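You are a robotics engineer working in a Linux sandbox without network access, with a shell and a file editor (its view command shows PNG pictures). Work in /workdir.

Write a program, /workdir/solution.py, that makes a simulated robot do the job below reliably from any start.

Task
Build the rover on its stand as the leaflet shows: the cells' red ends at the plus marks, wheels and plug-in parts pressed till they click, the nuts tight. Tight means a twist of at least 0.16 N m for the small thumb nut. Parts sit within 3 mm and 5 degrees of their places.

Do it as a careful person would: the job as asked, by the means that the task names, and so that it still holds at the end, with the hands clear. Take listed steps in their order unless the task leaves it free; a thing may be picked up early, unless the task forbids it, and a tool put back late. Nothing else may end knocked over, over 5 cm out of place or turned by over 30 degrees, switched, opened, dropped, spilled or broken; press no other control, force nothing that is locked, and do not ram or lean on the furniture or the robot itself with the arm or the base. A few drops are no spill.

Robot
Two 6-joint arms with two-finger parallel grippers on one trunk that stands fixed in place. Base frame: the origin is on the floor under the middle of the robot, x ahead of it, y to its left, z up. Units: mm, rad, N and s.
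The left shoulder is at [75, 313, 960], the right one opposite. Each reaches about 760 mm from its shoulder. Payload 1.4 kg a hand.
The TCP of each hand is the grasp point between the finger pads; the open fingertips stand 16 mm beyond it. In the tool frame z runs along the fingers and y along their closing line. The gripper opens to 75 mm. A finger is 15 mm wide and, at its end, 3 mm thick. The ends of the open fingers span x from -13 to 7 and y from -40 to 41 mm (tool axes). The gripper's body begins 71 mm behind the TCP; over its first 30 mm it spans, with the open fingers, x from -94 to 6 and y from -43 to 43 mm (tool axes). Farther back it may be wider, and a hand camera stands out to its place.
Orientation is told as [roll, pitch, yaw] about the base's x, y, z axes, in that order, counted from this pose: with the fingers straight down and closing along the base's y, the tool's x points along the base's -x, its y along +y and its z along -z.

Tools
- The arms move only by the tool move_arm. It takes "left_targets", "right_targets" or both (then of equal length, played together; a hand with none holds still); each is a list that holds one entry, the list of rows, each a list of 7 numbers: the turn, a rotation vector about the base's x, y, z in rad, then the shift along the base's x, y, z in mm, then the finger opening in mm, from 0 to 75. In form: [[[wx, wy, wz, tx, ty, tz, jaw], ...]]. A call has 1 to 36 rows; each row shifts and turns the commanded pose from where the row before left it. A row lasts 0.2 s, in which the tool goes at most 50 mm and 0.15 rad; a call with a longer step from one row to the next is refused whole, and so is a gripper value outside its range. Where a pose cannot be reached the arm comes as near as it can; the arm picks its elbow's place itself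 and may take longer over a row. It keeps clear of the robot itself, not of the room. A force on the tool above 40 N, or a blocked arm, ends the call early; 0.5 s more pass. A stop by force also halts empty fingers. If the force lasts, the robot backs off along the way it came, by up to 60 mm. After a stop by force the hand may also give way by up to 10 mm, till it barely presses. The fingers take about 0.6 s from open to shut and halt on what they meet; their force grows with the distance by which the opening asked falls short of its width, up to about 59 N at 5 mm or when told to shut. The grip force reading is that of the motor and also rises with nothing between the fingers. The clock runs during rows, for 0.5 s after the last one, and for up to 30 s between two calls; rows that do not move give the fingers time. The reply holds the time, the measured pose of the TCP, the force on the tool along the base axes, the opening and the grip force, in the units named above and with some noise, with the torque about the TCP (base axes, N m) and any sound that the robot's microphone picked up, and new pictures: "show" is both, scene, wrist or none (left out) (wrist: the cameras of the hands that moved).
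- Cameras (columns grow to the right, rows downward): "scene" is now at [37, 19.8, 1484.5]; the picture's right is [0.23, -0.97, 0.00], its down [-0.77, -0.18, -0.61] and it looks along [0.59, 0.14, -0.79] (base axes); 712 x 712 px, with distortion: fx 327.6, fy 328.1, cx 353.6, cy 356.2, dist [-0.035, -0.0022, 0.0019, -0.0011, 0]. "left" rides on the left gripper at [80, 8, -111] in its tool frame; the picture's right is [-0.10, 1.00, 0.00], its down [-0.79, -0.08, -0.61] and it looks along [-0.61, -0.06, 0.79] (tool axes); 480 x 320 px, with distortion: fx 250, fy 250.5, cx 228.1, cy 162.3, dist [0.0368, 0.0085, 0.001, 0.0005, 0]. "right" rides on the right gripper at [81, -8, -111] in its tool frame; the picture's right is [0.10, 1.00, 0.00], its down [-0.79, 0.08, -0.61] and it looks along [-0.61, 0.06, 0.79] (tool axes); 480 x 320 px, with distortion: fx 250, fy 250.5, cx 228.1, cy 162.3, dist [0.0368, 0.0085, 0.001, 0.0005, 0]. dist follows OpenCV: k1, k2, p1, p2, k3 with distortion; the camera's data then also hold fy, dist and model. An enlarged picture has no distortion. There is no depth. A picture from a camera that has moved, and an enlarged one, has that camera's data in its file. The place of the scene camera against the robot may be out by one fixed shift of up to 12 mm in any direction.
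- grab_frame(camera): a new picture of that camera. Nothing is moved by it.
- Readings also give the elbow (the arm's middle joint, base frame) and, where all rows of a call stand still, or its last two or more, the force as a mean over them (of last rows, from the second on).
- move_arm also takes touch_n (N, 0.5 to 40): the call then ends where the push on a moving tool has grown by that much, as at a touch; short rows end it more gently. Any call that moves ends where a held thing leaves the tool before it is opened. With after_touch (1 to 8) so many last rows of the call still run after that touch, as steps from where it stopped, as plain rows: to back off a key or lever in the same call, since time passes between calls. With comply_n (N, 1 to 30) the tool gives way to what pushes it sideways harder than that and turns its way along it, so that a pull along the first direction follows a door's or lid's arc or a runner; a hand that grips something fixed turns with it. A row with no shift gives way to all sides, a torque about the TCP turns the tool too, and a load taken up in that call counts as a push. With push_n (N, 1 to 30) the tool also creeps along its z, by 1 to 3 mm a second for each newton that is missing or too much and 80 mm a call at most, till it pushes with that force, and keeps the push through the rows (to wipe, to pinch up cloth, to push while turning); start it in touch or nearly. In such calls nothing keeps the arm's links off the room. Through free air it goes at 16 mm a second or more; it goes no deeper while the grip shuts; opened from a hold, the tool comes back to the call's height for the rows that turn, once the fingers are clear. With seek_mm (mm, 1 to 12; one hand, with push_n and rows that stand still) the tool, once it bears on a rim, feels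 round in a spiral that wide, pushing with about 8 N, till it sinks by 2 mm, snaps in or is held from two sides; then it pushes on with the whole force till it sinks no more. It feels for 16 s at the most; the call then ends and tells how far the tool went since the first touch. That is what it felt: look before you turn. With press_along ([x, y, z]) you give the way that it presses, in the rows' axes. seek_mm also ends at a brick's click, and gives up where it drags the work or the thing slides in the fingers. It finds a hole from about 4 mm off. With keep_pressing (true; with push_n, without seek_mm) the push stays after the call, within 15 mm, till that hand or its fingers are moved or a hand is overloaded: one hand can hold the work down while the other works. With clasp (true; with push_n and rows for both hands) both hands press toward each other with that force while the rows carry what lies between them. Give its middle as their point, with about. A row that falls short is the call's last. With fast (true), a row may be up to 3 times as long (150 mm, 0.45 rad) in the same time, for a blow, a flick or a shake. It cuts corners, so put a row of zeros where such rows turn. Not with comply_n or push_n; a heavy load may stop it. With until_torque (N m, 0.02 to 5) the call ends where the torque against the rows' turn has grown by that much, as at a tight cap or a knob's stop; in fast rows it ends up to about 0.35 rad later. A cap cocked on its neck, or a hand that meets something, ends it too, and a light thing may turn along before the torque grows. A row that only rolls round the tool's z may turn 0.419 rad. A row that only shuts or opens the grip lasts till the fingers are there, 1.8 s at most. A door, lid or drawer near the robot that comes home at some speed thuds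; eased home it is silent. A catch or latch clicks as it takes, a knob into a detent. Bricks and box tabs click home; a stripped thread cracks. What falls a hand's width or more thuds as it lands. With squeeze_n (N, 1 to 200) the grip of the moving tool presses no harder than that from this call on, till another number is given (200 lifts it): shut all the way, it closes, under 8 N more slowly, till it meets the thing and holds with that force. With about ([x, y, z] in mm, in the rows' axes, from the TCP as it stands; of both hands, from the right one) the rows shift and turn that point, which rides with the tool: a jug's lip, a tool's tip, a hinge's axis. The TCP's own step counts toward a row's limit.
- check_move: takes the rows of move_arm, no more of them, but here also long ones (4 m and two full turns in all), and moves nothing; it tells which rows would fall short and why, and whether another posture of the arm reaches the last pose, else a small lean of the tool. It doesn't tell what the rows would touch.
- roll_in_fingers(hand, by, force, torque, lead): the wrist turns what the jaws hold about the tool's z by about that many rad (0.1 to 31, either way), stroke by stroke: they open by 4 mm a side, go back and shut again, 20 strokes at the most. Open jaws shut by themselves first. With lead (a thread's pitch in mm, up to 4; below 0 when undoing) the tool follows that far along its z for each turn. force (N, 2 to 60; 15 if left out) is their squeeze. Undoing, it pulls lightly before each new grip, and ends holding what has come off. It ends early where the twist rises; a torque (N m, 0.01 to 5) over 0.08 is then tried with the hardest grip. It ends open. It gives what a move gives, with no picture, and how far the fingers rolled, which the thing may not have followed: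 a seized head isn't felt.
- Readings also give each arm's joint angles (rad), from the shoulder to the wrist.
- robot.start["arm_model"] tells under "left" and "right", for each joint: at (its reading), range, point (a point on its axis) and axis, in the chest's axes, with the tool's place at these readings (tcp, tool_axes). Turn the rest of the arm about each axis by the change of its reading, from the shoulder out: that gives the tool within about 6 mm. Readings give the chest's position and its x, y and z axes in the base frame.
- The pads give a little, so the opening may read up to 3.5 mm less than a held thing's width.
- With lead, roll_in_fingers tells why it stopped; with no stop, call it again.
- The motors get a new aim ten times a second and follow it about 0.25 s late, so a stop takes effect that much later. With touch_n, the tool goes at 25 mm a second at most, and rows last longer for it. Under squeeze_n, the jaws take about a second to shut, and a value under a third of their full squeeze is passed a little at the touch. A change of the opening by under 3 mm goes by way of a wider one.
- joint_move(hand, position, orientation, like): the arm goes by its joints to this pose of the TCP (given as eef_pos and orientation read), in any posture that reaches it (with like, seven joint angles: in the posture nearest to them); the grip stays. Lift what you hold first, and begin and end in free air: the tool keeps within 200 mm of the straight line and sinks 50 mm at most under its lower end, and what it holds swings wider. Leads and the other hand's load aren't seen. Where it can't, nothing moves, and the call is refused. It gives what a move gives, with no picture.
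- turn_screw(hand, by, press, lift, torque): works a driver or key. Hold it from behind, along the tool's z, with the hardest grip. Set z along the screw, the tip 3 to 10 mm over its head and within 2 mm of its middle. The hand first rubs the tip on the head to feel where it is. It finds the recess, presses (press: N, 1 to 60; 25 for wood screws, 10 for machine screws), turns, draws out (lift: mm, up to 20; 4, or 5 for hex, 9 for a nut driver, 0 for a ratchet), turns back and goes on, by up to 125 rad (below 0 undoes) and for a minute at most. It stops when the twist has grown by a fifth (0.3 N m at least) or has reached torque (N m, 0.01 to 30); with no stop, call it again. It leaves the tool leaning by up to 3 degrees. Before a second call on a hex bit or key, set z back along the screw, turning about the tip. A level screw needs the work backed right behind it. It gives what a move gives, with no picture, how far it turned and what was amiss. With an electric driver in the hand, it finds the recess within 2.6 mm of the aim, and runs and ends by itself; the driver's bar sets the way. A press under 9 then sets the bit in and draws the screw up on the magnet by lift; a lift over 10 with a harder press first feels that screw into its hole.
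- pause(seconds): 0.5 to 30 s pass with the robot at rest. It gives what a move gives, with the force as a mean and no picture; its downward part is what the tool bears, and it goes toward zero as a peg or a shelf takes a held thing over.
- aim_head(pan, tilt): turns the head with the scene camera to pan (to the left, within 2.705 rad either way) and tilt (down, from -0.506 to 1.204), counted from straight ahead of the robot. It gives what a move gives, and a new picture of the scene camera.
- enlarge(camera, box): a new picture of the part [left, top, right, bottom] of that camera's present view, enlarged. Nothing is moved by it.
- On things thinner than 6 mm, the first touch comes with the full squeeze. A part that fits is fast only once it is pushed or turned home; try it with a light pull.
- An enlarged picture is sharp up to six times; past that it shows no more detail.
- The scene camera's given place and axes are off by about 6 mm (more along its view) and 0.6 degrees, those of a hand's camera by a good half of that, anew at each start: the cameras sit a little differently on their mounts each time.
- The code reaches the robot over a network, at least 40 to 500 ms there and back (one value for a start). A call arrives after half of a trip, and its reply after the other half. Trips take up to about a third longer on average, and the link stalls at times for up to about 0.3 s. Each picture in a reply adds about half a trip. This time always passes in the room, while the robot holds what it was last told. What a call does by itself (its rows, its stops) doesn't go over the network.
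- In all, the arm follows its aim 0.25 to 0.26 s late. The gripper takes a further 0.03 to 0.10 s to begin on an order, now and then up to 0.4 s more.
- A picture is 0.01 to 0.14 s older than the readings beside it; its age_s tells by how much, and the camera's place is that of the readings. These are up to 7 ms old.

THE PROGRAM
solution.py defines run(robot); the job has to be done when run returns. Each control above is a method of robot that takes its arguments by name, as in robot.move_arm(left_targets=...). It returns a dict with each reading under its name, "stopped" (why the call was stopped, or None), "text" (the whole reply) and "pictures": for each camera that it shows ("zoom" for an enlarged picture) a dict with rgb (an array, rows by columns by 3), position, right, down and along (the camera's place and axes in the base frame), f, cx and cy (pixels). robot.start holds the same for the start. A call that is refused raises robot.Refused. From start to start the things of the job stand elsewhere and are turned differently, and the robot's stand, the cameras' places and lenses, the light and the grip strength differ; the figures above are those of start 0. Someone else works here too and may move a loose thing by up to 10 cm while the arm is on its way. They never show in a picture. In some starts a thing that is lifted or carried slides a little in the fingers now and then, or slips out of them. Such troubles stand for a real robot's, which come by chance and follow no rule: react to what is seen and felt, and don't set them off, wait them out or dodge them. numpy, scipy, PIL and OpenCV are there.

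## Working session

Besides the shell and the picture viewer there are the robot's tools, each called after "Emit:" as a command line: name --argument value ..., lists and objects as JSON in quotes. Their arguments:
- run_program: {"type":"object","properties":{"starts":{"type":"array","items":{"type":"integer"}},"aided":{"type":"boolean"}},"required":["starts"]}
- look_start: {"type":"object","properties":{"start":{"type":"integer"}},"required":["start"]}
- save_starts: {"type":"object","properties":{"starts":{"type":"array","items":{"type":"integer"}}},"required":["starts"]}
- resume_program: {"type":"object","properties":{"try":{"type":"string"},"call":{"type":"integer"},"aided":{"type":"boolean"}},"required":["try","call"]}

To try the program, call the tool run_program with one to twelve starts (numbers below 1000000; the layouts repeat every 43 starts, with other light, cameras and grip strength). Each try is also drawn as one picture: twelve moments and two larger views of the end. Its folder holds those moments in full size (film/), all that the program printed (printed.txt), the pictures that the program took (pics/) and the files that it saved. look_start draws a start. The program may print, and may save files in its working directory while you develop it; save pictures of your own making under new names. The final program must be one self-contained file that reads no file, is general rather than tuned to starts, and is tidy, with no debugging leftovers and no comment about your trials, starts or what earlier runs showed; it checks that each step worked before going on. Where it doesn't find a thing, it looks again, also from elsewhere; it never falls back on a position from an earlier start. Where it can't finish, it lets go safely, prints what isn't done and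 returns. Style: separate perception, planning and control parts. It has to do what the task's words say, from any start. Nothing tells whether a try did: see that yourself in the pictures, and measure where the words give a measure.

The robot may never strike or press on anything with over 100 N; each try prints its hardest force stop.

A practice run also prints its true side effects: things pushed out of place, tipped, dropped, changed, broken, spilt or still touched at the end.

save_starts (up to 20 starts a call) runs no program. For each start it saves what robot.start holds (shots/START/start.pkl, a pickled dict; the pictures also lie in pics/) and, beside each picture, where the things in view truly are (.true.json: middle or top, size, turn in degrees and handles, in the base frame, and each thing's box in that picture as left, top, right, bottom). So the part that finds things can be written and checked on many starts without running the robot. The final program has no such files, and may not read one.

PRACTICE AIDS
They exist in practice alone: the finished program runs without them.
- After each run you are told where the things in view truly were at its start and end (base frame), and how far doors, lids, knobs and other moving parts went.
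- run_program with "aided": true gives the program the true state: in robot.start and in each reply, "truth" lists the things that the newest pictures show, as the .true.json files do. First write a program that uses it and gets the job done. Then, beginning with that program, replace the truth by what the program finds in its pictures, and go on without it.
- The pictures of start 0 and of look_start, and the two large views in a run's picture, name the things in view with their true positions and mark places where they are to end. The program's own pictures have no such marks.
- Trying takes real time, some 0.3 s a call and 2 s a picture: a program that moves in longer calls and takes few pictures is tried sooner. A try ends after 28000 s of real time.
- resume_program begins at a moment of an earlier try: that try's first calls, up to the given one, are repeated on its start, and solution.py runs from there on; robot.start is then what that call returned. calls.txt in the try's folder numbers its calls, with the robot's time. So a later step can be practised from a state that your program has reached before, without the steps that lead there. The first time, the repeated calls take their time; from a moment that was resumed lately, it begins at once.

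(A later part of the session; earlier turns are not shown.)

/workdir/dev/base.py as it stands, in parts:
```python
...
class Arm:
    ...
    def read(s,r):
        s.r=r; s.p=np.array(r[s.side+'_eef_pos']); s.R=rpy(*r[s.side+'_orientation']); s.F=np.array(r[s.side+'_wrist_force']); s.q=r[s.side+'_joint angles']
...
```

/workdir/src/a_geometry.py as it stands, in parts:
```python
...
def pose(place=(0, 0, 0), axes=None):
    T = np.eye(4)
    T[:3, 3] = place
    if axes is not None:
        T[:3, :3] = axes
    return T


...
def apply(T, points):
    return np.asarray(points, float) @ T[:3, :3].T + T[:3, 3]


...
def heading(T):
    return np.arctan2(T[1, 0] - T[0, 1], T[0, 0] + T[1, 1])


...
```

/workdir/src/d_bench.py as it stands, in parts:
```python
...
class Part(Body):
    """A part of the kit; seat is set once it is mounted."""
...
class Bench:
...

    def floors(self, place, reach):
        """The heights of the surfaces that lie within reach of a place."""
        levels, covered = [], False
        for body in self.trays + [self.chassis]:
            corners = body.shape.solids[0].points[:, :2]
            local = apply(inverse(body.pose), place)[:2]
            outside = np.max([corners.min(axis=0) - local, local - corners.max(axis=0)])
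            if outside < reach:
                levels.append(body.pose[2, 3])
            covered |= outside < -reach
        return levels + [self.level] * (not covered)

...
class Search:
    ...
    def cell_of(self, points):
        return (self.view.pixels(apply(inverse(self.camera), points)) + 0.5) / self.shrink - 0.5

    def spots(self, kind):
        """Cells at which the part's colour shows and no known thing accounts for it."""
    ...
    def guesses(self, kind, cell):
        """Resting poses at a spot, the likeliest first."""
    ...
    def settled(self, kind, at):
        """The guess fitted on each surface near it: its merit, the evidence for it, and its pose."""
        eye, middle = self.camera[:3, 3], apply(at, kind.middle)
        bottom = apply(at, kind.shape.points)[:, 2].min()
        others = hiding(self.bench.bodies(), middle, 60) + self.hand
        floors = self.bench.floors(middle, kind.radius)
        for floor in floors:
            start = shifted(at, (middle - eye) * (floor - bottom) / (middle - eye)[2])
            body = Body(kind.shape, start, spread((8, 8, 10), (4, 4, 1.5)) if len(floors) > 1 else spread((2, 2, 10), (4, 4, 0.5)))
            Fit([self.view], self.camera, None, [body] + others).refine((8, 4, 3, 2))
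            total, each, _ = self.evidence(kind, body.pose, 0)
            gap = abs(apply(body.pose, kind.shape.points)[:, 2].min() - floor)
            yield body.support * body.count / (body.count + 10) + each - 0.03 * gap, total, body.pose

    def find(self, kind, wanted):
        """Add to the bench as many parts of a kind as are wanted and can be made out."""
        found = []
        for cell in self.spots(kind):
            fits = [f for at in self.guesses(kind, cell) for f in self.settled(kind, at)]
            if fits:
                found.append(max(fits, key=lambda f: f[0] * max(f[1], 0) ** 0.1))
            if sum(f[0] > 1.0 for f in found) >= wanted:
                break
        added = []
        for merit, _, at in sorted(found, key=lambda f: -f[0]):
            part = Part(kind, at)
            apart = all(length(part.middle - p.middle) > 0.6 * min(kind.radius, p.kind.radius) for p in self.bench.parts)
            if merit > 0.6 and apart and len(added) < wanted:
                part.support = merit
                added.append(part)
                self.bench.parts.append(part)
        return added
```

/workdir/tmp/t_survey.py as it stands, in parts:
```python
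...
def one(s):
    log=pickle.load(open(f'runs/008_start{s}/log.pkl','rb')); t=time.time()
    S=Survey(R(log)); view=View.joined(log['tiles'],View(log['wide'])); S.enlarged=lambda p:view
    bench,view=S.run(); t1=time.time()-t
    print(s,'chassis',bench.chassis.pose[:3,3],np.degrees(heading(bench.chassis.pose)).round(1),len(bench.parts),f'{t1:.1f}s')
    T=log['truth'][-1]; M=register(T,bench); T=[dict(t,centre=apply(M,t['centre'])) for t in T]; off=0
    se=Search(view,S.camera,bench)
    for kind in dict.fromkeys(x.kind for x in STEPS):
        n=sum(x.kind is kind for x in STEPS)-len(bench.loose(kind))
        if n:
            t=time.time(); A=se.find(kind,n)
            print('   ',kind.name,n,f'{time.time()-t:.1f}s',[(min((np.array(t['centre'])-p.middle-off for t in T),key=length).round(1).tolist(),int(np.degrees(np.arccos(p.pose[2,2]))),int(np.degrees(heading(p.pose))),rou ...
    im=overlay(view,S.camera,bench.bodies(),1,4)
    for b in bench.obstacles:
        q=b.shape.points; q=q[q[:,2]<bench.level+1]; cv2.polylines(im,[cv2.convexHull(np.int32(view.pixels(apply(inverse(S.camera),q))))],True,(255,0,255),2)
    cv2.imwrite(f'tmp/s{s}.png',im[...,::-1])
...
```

View /workdir/tmp/a.png

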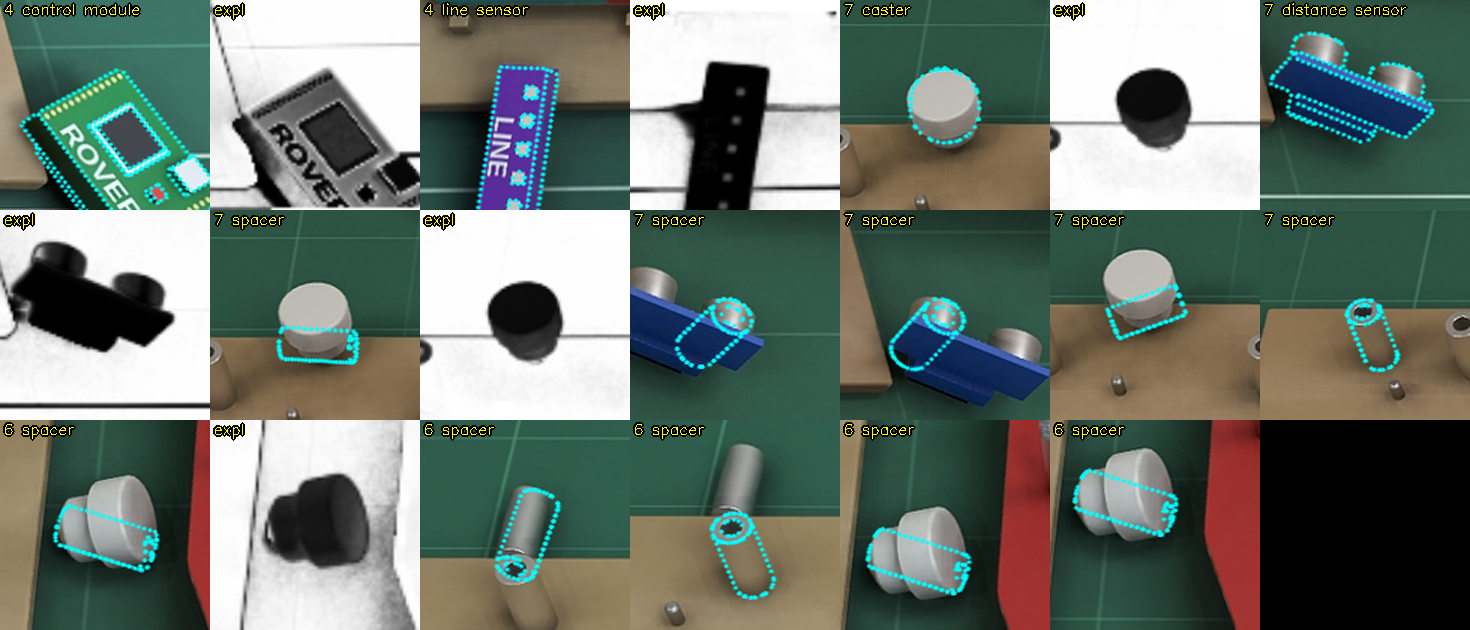

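```bash
cd /workdir; python3 - <<'E'
s=open('src/d_bench.py').read()
i=s.index("    def find(self, kind, wanted):")
s=s[:i]+'''    def find(self, kind):
        """Add to the bench the part of this kind that can be made out best, if any."""
        found = []
        for cell in self.spots(kind):
            fits = [f for at in self.guesses(kind, cell) for f in self.settled(kind, at)]
            found += sorted(fits, key=lambda f: -f[0] * max(f[1], 0) ** 0.1)[:1]
            if found and found[-1][0] > 1.35:
                break
        merit, _, at = max(found, key=lambda f: f[0], default=(0, 0, None))
        if merit < 0.8:
            return None
        part = Part(kind, at)
        part.support = merit
        self.bench.parts.append(part)
        outline = cv2.convexHull(np.int32(np.round(self.cell_of(apply(at, kind.shape.points)))))
        cv2.fillConvexPoly(self.explained, outline, 1)
        cv2.polylines(self.explained, [outline], True, 1, 3)
        return part

    def complete(self):
        """Look for every part that the bench lacks; the big ones first, as they hide the small ones."""
        for kind in sorted(self.bench.lacking(), key=lambda k: (k is SPACER, -k.radius)):
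            self.find(kind)
'''
s=s.replace('''    def floors(self, place, reach):''','''    def lacking(self):
        kinds = [seat.kind for seat in STEPS]
        for part in self.parts:
            kinds.remove(part.kind)
        return kinds

    def floors(self, place, reach):''')
s=s.replace('''            yield body.support * body.count / (body.count + 10) + each - 0.03 * gap, total, body.pose''','''            upright = 0.15 * (body.pose[2, 2] > 0.9)
            yield body.support * body.count / (body.count + 10) + each + upright - 0.03 * gap, total, body.pose''')
open('src/d_bench.py','w').write(s)
s=open('tmp/t_survey.py').read()
i=s.index("    for kind in dict"); j=s.index("    im=overlay")
s=s[:i]+'''    n=len(bench.parts); t=time.time(); se.complete(); print('   ',f'{time.time()-t:.1f}s','lacking',[k.name for k in bench.lacking()])
    for p in bench.parts[n:]: print('   ',p.kind.name,min((np.array(t['centre'])-p.middle-off for t in T),key=length).round(1).tolist(),int(np.degrees(np.arccos(p.pose[2,2]))),int(np.degrees(heading(p.pose))),round(float(p.support),2))
'''+s[j:]
open('tmp/t_survey.py','w').write(s)
E
export OMP_NUM_THREADS=1; (python3 tmp/t_survey.py 0 1 4 > tmp/o1.txt 2>&1 & python3 tmp/t_survey.py 6 7 10 11 > tmp/o2.txt 2>&1; wait); cat tmp/o1.txt tmp/o2.txt | cut -c1-200
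```

```text
0 chassis [567.9  64.7 784.9] 0.1 14 4.1s
    5.3s lacking []
    caster [-0.4, 0.1, 0.2] 1 1 1.79
    spacer [0.7, -0.0, 0.2] 0 0 1.63
    spacer [0.6, -0.2, 0.2] 0 0 1.71
    spacer [4.2, 10.5, -7.8] 0 -1 1.2
1 chassis [359.7  28.8 789.7] -0.1 13 5.6s
    4.3s lacking ['line sensor']
    caster [-1.8, -1.8, 9.8] 3 0 1.78
    spacer [0.5, -0.3, 0.2] 0 3 1.74
    spacer [0.6, -0.5, -0.2] 0 0 1.79
    spacer [0.6, -0.4, 0.1] 0 2 1.7
4 chassis [478.4 -64.9 777.6] 1.0 12 5.5s
    11.2s lacking []
    control module [-0.3, 1.1, 1.5] 4 -63 1.1
    line sensor [-0.3, -1.3, 4.8] 11 -91 1.67
    caster [-0.5, -0.4, 0.2] 0 -3 1.64
    spacer [0.2, -0.4, 0.2] 0 1 1.74
    spacer [0.3, -0.3, 0.2] 0 1 1.73
    spacer [0.2, -0.2, 0.2] 0 3 1.55
6 chassis [516.   21.7 779.7] -0.1 14 4.3s
    4.5s lacking []
    caster [-0.2, -0.2, 0.5] 73 -110 1.54
    spacer [0.2, -0.6, 0.1] 0 -3 1.77
    spacer [0.1, -0.5, 0.1] 0 6 1.77
    spacer [18.0, 8.2, -7.8] 2 0 1.27
7 chassis [520.1 -23.3 779.3] -0.0 13 5.6s
    5.7s lacking []
    distance sensor [44.2, 71.2, 21.1] 0 153 1.6
    caster [-9.0, -3.3, 10.0] 0 -1 1.63
    spacer [0.2, -0.3, 0.2] 0 0 1.75
    spacer [0.3, -0.3, 0.1] 0 2 1.64
    spacer [0.1, -0.2, 0.1] 0 0 1.64
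10 chassis [515.4 -14.9 777.7] 0.7 14 5.6s
    1.8s lacking []
    caster [-0.9, -0.4, 0.1] 71 -23 1.55
    spacer [0.3, -0.6, 0.1] 0 9 1.79
    spacer [0.3, -0.4, 0.1] 0 -2 1.73
    spacer [0.3, -0.5, 0.1] 0 -1 1.7
11 chassis [417.3  73.1 782.3] 0.1 14 3.9s
    4.4s lacking []
    caster [-0.2, -0.1, 0.2] 0 -1 1.78
    spacer [0.3, 0.0, 0.2] 0 0 1.71
    spacer [-0.1, -0.6, 0.2] 0 -1 1.57
    spacer [3.9, 9.1, -7.7] 5 0 1.26
```

```bash
cd /workdir; ls; ls src dev tmp runs; wc -l src/*.py; cat src/a_geometry.py
```

```text
dev
pics
runs
shots
solution.py
src
start0
tmp
dev:
__pycache__
base.py
bundle.py
kin.py
mont.py
overlay.py
plot.py
pmodels.py
rect.py

runs:
002_start0
003_start6
004_start1
004_start14
004_start16
004_start3
005_start3
005_start4
005_start6
005_start7
006_start16
006_start3
007_start3
007_start4
008_start0
008_start1
008_start10
008_start11
008_start17
008_start4
008_start6
008_start7

src:
__pycache__
a_geometry.py
b_models.py
c_vision.py
d_bench.py

tmp:
a.png
armerr.py
armerr2.py
b.png
bundle0.pkl
bundle1.pkl
dbg.py
dyn.py
dyn2.py
finger.py
fval.json
initcams.py
kin0.py
o1.txt
o2.txt
s0.png
s1.png
s10.png
s11.png
s4.png
s6.png
s7.png
sv0.pkl
sv1.pkl
sv4.pkl
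sv6.pkl
sv7.pkl
t1.py
t2.py
t_search.py
t_survey.py
tab.py
val.json
  151 src/a_geometry.py
  211 src/b_models.py
  335 src/c_vision.py
  381 src/d_bench.py
 1078 total
import functools

import cv2
import numpy as np
from scipy.spatial import ConvexHull
from scipy.spatial.transform import Rotation


# ======================================================================
# Geometry: rigid poses and bodies made of convex solids (mm, rad)
# ======================================================================

def unit(v):
    v = np.asarray(v, float)
    return v / np.maximum(np.linalg.norm(v, axis=-1, keepdims=True), 1e-12)


def turn(vector):
    return Rotation.from_rotvec(np.array(vector, float)).as_matrix()


def turn_of(matrix):
    return Rotation.from_matrix(np.array(matrix[:3, :3])).as_rotvec()


def rot_x(a):
    c, s = np.cos(a), np.sin(a)
    return np.array([[1, 0, 0], [0, c, -s], [0, s, c]])


def rot_y(a):
    c, s = np.cos(a), np.sin(a)
    return np.array([[c, 0, s], [0, 1, 0], [-s, 0, c]])


def rot_z(a):
    c, s = np.cos(a), np.sin(a)
    return np.array([[c, -s, 0], [s, c, 0], [0, 0, 1]])


def pose(place=(0, 0, 0), axes=None):
    T = np.eye(4)
    T[:3, 3] = place
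    if axes is not None:
        T[:3, :3] = axes
    return T


def inverse(T):
    return pose(-T[:3, :3].T @ T[:3, 3], T[:3, :3].T)


def apply(T, points):
    return np.asarray(points, float) @ T[:3, :3].T + T[:3, 3]


def nudged(T, step):
    """T turned about its own origin by step[:3] and shifted by step[3:], in the parent's axes."""
    return pose(T[:3, 3] + step[3:], turn(step[:3]) @ T[:3, :3])


def shifted(T, shift):
    return pose(T[:3, 3] + shift, T[:3, :3])


def difference(A, B):
    """The step that nudges pose B into pose A."""
    return np.r_[turn_of(A[:3, :3] @ B[:3, :3].T), A[:3, 3] - B[:3, 3]]


def heading(T):
    return np.arctan2(T[1, 0] - T[0, 1], T[0, 0] + T[1, 1])


def length(v):
    return float(np.linalg.norm(v))


class Solid:
    """The convex hull of some points. A plain solid hides things but offers no edges of its own."""

    def __init__(self, points, colour, plain=False, shiny=False):
        self.points = np.asarray(points, float)
        self.colour, self.plain, self.shiny = colour, plain, shiny

    def at(self, place=(0, 0, 0), axes=None):
        return Solid(apply(pose(place, axes), self.points), self.colour, self.plain, self.shiny)


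def prism(outline, z0, z1, colour, **kind):
    return Solid([(x, y, z) for z in (z0, z1) for x, y in outline], colour, **kind)


def box(x0, x1, y0, y1, z0, z1, colour, **kind):
    return prism([(x0, y0), (x1, y0), (x1, y1), (x0, y1)], z0, z1, colour, **kind)


def lathe(profile, colour, sides=24, **kind):
    """A solid of revolution about z from (radius, z) pairs."""
    a = np.arange(sides) * 2 * np.pi / sides
    mean = 2 / (1 + np.cos(np.pi / sides))
    return Solid(np.vstack([np.c_[r * mean * np.cos(a), r * mean * np.sin(a), np.full(sides, z)]
                            for r, z in profile]), colour, **kind)


def cylinder(r, z0, z1, colour, sides=24, **kind):
    return lathe([(r, z0), (r, z1)], colour, sides, **kind)


def rounded(corners, radius, steps=5):
    """An anticlockwise outline with its corners rounded."""
    corners, points = np.asarray(corners, float), []
    for i, c in enumerate(corners):
        a, b = unit(c - corners[i - 1]), unit(corners[(i + 1) % len(corners)] - c)
        bend = np.arccos(a @ b)
        middle = c + unit(b - a) * radius / np.cos(bend / 2)
        angles = np.arctan2(-a[0], a[1]) + np.linspace(0, bend, steps)
        points += list(middle + radius * np.c_[np.cos(angles), np.sin(angles)])
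    return points


class Shape:
    """Solids compiled into flat arrays of corners, faces and edges."""

    def __init__(self, solids):
        self.solids = solids
        planes, edges, sides, owner, self.face_ranges, self.point_ranges = [], [], [], [], [], []
        n_points = n_faces = 0
        for k, solid in enumerate(solids):
            hull = ConvexHull(solid.points)
            _, first, face = np.unique(np.round(hull.equations, 5) + 0.0, axis=0,
                                       return_index=True, return_inverse=True)
            face = face.ravel()
            for corner in range(3):
                other = face[hull.neighbors[:, corner]]
                keep = (face < other) & (not solid.plain)
                edges.append(np.delete(hull.simplices, corner, axis=1)[keep] + n_points)
                sides.append(np.c_[face, other][keep] + n_faces)
            planes.append(hull.equations[first])
            owner += [k] * len(first)
            self.face_ranges.append((n_faces, n_faces + len(first)))
            self.point_ranges.append((n_points, n_points + len(solid.points)))
            n_points += len(solid.points)
            n_faces += len(first)
        self.points = np.vstack([s.points for s in solids])
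        self.planes, self.edges, self.sides = np.vstack(planes), np.vstack(edges), np.vstack(sides)
        self.owner = np.array(owner)
        self.colours = np.array([s.colour or (np.nan,) * 3 for s in solids], float)[self.owner]
        self.shiny = np.array([s.shiny for s in solids])[self.owner]
        normals = self.planes[:, :3]
        self.sharp = np.sum(normals[self.sides[:, 0]] * normals[self.sides[:, 1]], axis=1) < 0.6
```

```bash
cd /workdir; cat src/b_models.py
```

```text
from a_geometry import *


# ======================================================================
# The kit and the hand: shapes, colours, ways to hold each part, and the leaflet's steps
# ======================================================================

RED, BLACK, WHITE, HOLE = (180, 62, 56), (60, 60, 59), (232, 230, 222), (32, 20, 18)
MAT, WOOD, STEEL, BRASS = (48, 84, 64), (160, 137, 101), (160, 158, 150), (180, 132, 38)
TEAL, PURPLE, GREEN, BLUE = (42, 150, 142), (109, 59, 159), (50, 130, 66), (52, 84, 165)
ORANGE, YELLOW, NYLON, PLUG = (225, 119, 42), (235, 185, 32), (204, 201, 191), (38, 38, 38)

X, Y, Z = np.eye(3)
ALONG_Y, HALF_TURN = rot_x(-np.pi / 2), rot_z(np.pi)

CHASSIS_HEIGHT, BOARD_HEIGHT = 35.4, 10.0
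POSTS = [(70, 0), (-16, 50), (-16, -50)]
POST_HEIGHT, DECK_LEVEL, DECK_THICKNESS = 39.5, 28.0, 5.0


def both_sides(solids):
    return solids + [Solid(s.points * [1, -1, 1], s.colour, s.plain, s.shiny) for s in solids]


def placed(solids, place=(0, 0, 0), axes=None):
    return [s.at(place, axes) for s in solids]


def keyed(half_x, half_y, cut):
    """A rectangle with the corner cut off that keys a plug."""
    return [(half_x, -half_y), (half_x, half_y), (cut - half_x, half_y), (-half_x, half_y - cut), (-half_x, -half_y)]


def chassis_solids():
    """The chassis on its stand; z is 0 on the plate, and the rover's nose points along -x."""
    plate = rounded([(94, -66), (94, 66), (-52, 66), (-102, 48), (-102, -48), (-52, -66)], 8)
    solids = [prism(plate, -5, 0, RED), box(-100, 98.5, -54, 54, -CHASSIS_HEIGHT, 8.6 - CHASSIS_HEIGHT, (50, 45, 45)),
              cylinder(10.2, 0, 0.05, HOLE).at((-65, 0, 0)), prism(keyed(4.25, 18.25, 3.3), 0, 0.05, HOLE).at((-90, 0, 0))]
    for x in (-80, 80):
        solids += both_sides(placed([cylinder(3.5, 0, 0.05, (70, 30, 28), 16),
                                     cylinder(2, 0, 0.1, STEEL, 8, plain=True, shiny=True)], (x, 40, 0)))
    for x, y in POSTS:
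        solids += placed([cylinder(2.85, 0, 30.2, (150, 45, 40), 12),
                          lathe([(2.85, 30.2), (2.85, 37.8), (2, POST_HEIGHT)], STEEL, 12, shiny=True)], (x, y, 0))
    cell_bay = [box(-9, 9, -32.2, 32.2, 0, 0.1, BLACK)] + both_sides(
        [box(-7.7, 7.7, 33.4, 36.3, 0, 13.8, BLACK), box(9.6, 12.2, 22.2, 27.7, 0, 9, BLACK),
         box(-12.2, -9.6, 22.2, 27.7, 0, 9, BLACK)])
    plus = [box(-4.7, 4.7, -1.1, 1.1, 0, 0.1, WHITE), box(-1.1, 1.1, -4.7, 4.7, 0, 0.1, WHITE)]
    solids += placed(cell_bay, (-32, 0, 0)) + placed(cell_bay, (3, 0, 0))
    solids += placed(plus, (-35, -44, 0)) + placed(plus, (8, -44, 0))
    motor_bay = [box(-12.4, 12.4, 9.4, 62, 0, 0.1, BLACK), box(-12.5, 12.5, 6.7, 9.4, 0, 10.8, BLACK)]
    for s in (1, -1):
        motor_bay += [box(13.2 * s, 15.7 * s, 12.2, 21.7, 0, 10.6, BLACK), box(13.2 * s, 15.7 * s, 50.3, 62.4, 0, 10.6, BLACK),
                      box(6 * s, 15.6 * s, 62.6, 65.1, 0, 10.7, BLACK)]
    return solids + placed(both_sides(motor_bay), (39, 0, 0))


class Kind:
    """A type of part.

    pinches: (point between the pads, closing direction, width, cost) for each way to hold it.
    axis: the axis about which it is round, if any. twins: further turns that map it onto itself.
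    mark: the colour by which it is spotted. depth: how far it slides from first contact till it is home.
    """

    def __init__(self, name, solids, pinches, mark, depth, axis=None, twins=(), clicks=True):
        self.name, self.shape, self.pinches, self.mark = name, Shape(solids), pinches, mark
        self.depth, self.axis, self.twins, self.clicks = depth, axis, [np.eye(3), *twins], clicks
        self.middle = (self.shape.points.min(axis=0) + self.shape.points.max(axis=0)) / 2
        self.radius = np.linalg.norm(self.shape.points - self.middle, axis=1).max()


def upright_pinches(x, heights, closing, width, cost=0.0):
    """Pinches one over the other: the higher, the less sure."""
    return [((x, 0, z), closing, width, cost + 0.25 * k) for k, z in enumerate(heights)]


CELL = Kind(
    "cell", placed([cylinder(8.85, -16.8, 32.5, TEAL), cylinder(8.85, -32.3, -16.8, (195, 54, 46))], axes=ALONG_Y),
    [((0, 0, 0), X, 18, 0)], TEAL, 12, axis=Y)

MOTOR = Kind(
    "motor", [box(-12.5, 12.5, -22, 0, -12.5, 12.5, (170, 125, 35), shiny=True)] + placed(
        [cylinder(12.4, -51.8, -22, STEEL, shiny=True), cylinder(4.9, 0, 5.6, STEEL, 12, shiny=True),
         cylinder(2.5, 5.6, 16.4, STEEL, 12, shiny=True)], axes=ALONG_Y),
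    [((0, -26, 0), X, 25, 0), ((0, -26, 3), X, 25, 0.3)]
    + [((0, -31, 0), rot_y(a) @ X, 25, 0.5) for a in np.radians([-30, -20, -10, 10, 20, 30])],
    BRASS, 11, twins=[rot_y(k * np.pi / 2) for k in (1, 2, 3)])

WHEEL = Kind(
    "wheel", placed([lathe([(26, -9), (27.9, -7), (27.9, 7), (26, 9)], (48, 48, 48), 40),
                     cylinder(21, -9.1, 9.1, YELLOW, 32)], axes=ALONG_Y),
    [((0, 0, 0), X, 56, 0)], YELLOW, 11, axis=Y)

SPACER = Kind(
    "spacer", [cylinder(6.2, -13.95, 13.95, (135, 122, 100), shiny=True), cylinder(6.18, -14, 14, STEEL, shiny=True),
               cylinder(3.3, -14.05, 14.05, (58, 55, 48), 16)],
    upright_pinches(0, (5, 8), X, 12), STEEL, POST_HEIGHT, axis=Z, twins=[rot_x(np.pi)], clicks=False)

NUT = Kind(
    "nut", [cylinder(11.1, -6.5, 6.5, BRASS, shiny=True), cylinder(3.3, -6.55, 6.55, (60, 40, 15), 16)],
    upright_pinches(0, (1.5, 3, 4.5), X, 22.5), BRASS, POST_HEIGHT - DECK_LEVEL - DECK_THICKNESS,
    axis=Z, twins=[rot_x(np.pi)], clicks=False)

DECK = Kind(
    "deck", [prism(rounded([(84, -62), (84, 62), (-44, 62), (-44, -62)], 8), 0, DECK_THICKNESS, NYLON),
             prism(keyed(16.5, 21.6, 7), 5, 15, PLUG).at((20.2, 0, 0)), prism(keyed(8.5, 12.6, 6.4), 5, 15, PLUG).at((-28.7, 0, 0)),
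             cylinder(9.45, 5, 15, PLUG).at((62.2, -41, 0))]
    + [cylinder(3.3, -0.05, 5.05, (58, 55, 48), 16).at((x, y, 0)) for x, y in POSTS],
    upright_pinches(20.2, (12.5, 14), Y, 43.2) + upright_pinches(20.2, (12.5, 14), X, 33, 0.1),
    NYLON, POST_HEIGHT - DECK_LEVEL, clicks=False)

LINE_SENSOR = Kind(
    "line sensor", [prism(keyed(4, 18, 3.3), 0, 9.5, PLUG), box(-6.9, 6.9, -22.9, 22.9, 9.5, 20.2, PURPLE)]
    + [box(1.6, 4.9, y - 1.65, y + 1.65, 20.2, 20.3, WHITE) for y in (-16, -8, 0, 8, 16)],
    upright_pinches(0, (16.5, 18), X, 14) + upright_pinches(0, (16.5, 18), Y, 46, 0.2), PURPLE, 9.5)

CASTER = Kind(
    "caster", [lathe([(4, 0), (6, 2), (7.3, 4.5)], STEEL, 16, plain=True, shiny=True), cylinder(10, 4.5, 14.5, NYLON),
               lathe([(13.4, 14.5), (13.4, 25.5), (12.7, 26.2)], NYLON, 32)],
    upright_pinches(0, (21, 22.5), X, 27), NYLON, 14.5, axis=Z)

MODULE = Kind(
    "control module", [prism(keyed(13, 18, 4.5), 0, 7.2, PLUG), box(-16.9, 16.9, -21.9, 21.9, 7.2, 16.5, GREEN),
                       box(-3.9, 10, -2.8, 11.1, 16.5, 17.7, BLACK), box(-5.3, 11.6, -4.3, 12.5, 16.5, 16.8, STEEL, shiny=True),
                       box(6.7, 15.6, -15.9, -7.9, 16.5, 19.3, STEEL, shiny=True),
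                       box(-3.9, 0.2, -13.9, -9.9, 16.5, 18.4, (195, 54, 46))],
    upright_pinches(0, (13.5, 15), Y, 44) + upright_pinches(0, (13.5, 15), X, 34, 0.1), GREEN, 7.2)

RANGER = Kind(
    "distance sensor", [prism(keyed(5, 10, 3.3), 0, 7.2, PLUG), box(-8.9, 8.9, -12.7, 12.7, 7.2, 14.4, BLUE),
                        box(3.1, 6, -21.8, 21.8, 15, 34.7, BLUE)]
    + both_sides(placed([cylinder(7.9, -7.85, 3.1, STEEL, shiny=True), cylinder(6.25, -7.95, -7.85, PLUG)],
                        (0, 12.5, 25.4), rot_y(np.pi / 2))),
    upright_pinches(2.5, (23, 27), Y, 43.6), BLUE, 7.2)

BEACON = Kind(
    "beacon", [cylinder(6.5, 0, 7, PLUG), cylinder(10.6, 7, 11.8, PLUG),
               lathe([(10.4, 11.8), (10.4, 23.8), (9.7, 26.4), (7.8, 28.3), (5.2, 29)], ORANGE)],
    upright_pinches(0, (17, 20), X, 21), ORANGE, 7, axis=Z)


class Seat:
    """Where a part belongs, in the chassis's frame, and the direction from which it comes."""

    def __init__(self, name, kind, place, axes=None, entry=Z):
        self.name, self.kind, self.pose, self.entry = name, kind, pose(place, axes), entry


ON_DECK = DECK_LEVEL + 7.8
POST_NAMES = ("rear", "left", "right")
STEPS = [
    Seat("rear cell", CELL, (3, 0, 9)), Seat("front cell", CELL, (-32, 0, 9)),
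    Seat("line sensor", LINE_SENSOR, (-90, 0, -9.5)), Seat("caster", CASTER, (-65, 0, -14.5)),
    Seat("left motor", MOTOR, (39, 62, 12.5)), Seat("right motor", MOTOR, (39, -62, 12.5), HALF_TURN),
    Seat("left wheel", WHEEL, (39, 76.6, 12.5), entry=Y), Seat("right wheel", WHEEL, (39, -76.6, 12.5), HALF_TURN, -Y),
    *[Seat(name + " spacer", SPACER, (x, y, 14)) for name, (x, y) in zip(POST_NAMES, POSTS)],
    Seat("deck", DECK, (0, 0, DECK_LEVEL)),
    *[Seat(name + " nut", NUT, (x, y, DECK_LEVEL + DECK_THICKNESS + 6.5)) for name, (x, y) in zip(POST_NAMES, POSTS)],
    Seat("beacon", BEACON, (62.2, -41, ON_DECK)), Seat("distance sensor", RANGER, (-28.7, 0, ON_DECK)),
    Seat("control module", MODULE, (20.2, 0, ON_DECK))]


class Tray:
    """A wooden board with nests for parts; z is 0 on its top. side is +1 left of the chassis."""

    def __init__(self, side, bounds, fittings, nests):
        self.side, self.bounds = side, bounds
        self.nests = [(kind, pose(place, axes)) for kind, place, axes in nests]
        rims = [rim.at((*at[:2, 3], 0), at[:3, :3]) for kind, at in self.nests for rim in NEST_RIMS.get(kind, [])]
        self.shape = Shape([box(*bounds, -BOARD_HEIGHT, 0, WOOD)] + fittings + rims)


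def rim(x0, x1, y0, y1, height):
    return box(x0, x1, y0, y1, 0, height, (140, 115, 85), plain=True)


NEST_RIMS = {
    CELL: both_sides([rim(9.5, 15, 22, 28, 6), rim(-15, -9.5, 22, 28, 6)]),
    MOTOR: [rim(s * 13.2, s * 19, y0, y1, 8) for s in (1, -1) for y0, y1 in ((-50, -40), (-12, 3))],
    WHEEL: both_sides([rim(-17, 17, 9.5, 12.5, 8)]) + [rim(s * 20, s * 26, -9, 9, 8) for s in (1, -1)],
    LINE_SENSOR: [rim(-7.5, 7.5, -21.5, 21.5, 6)], MODULE: [rim(-17, 17, -22, 22, 5)],
    RANGER: [rim(-9, 9, -13, 13, 5)], BEACON: [rim(-7.5, 7.5, -7.5, 7.5, 5)]}

TRAYS = [
    Tray(+1, (-255, 44.3, -60, 179.7),
         placed([cylinder(14.9, 0, 16.7, (175, 152, 113)), cylinder(10.8, 16.7, 16.75, (85, 68, 45))], (-215.2, -5, 0))
         + [cylinder(2.2, 0, 8, STEEL, 8, plain=True, shiny=True).at((0, y, 0)) for y in (0, 60, 120)],
         [(CELL, (-219, 119.6, 9), None), (CELL, (-164, 119.6, 9), None), (LINE_SENSOR, (-155, -5, 0), None),
          (MOTOR, (-85, 31.9, 12.5), None), (WHEEL, (-81.2, 130.1, 28), None)]),
    Tray(-1, (-104.8, 194.6, -144.8, 94.8), [],
         [(NUT, (0, y, 6.5), None) for y in (-60, 0, 60)]
         + [(MODULE, (57, 50, 0), None), (RANGER, (115, 50, 0), None), (BEACON, (167, 50, 0), None),
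            (DECK, (91.8, -73.1, 12), None), (MOTOR, (-70, 13.2, 12.5), HALF_TURN), (WHEEL, (-53.8, -95.1, 28), HALF_TURN)])]

CHASSIS = Shape(chassis_solids())

# A finger's cross-sections in the tool frame: z, its span in x, and its span in y beyond half the opening.
FINGER_SECTIONS = np.array([(16, -5, 4.7, 0.3, 2.2), (14.3, -6.1, 6.3, -0.15, 2.45), (-13.35, -32.5, 6.3, 0.9, 7.5),
                            (-40.6, -57.2, 5.65, 3.2, 19.6), (-53.8, -86, 6.3, 3.3, 24.3), (-68, -88, 6.4, 3.9, 24.3)])
PINCH_POINT = np.array([0, 0, 11.0])
WIDEST_JAW = 75.0


def finger_shape(side):
    rings = [[(x, side * y, z) for x in (x0, x1) for y in (y0, y1)] for z, x0, x1, y0, y1 in FINGER_SECTIONS]
    return Shape([Solid(a + b, (52, 52, 54)) for a, b in zip(rings, rings[1:])])


FINGERS = {side: finger_shape(side) for side in (1, -1)}
PALM = Shape([box(-94, 6, -43, 43, -100, -68, None, plain=True)])
```

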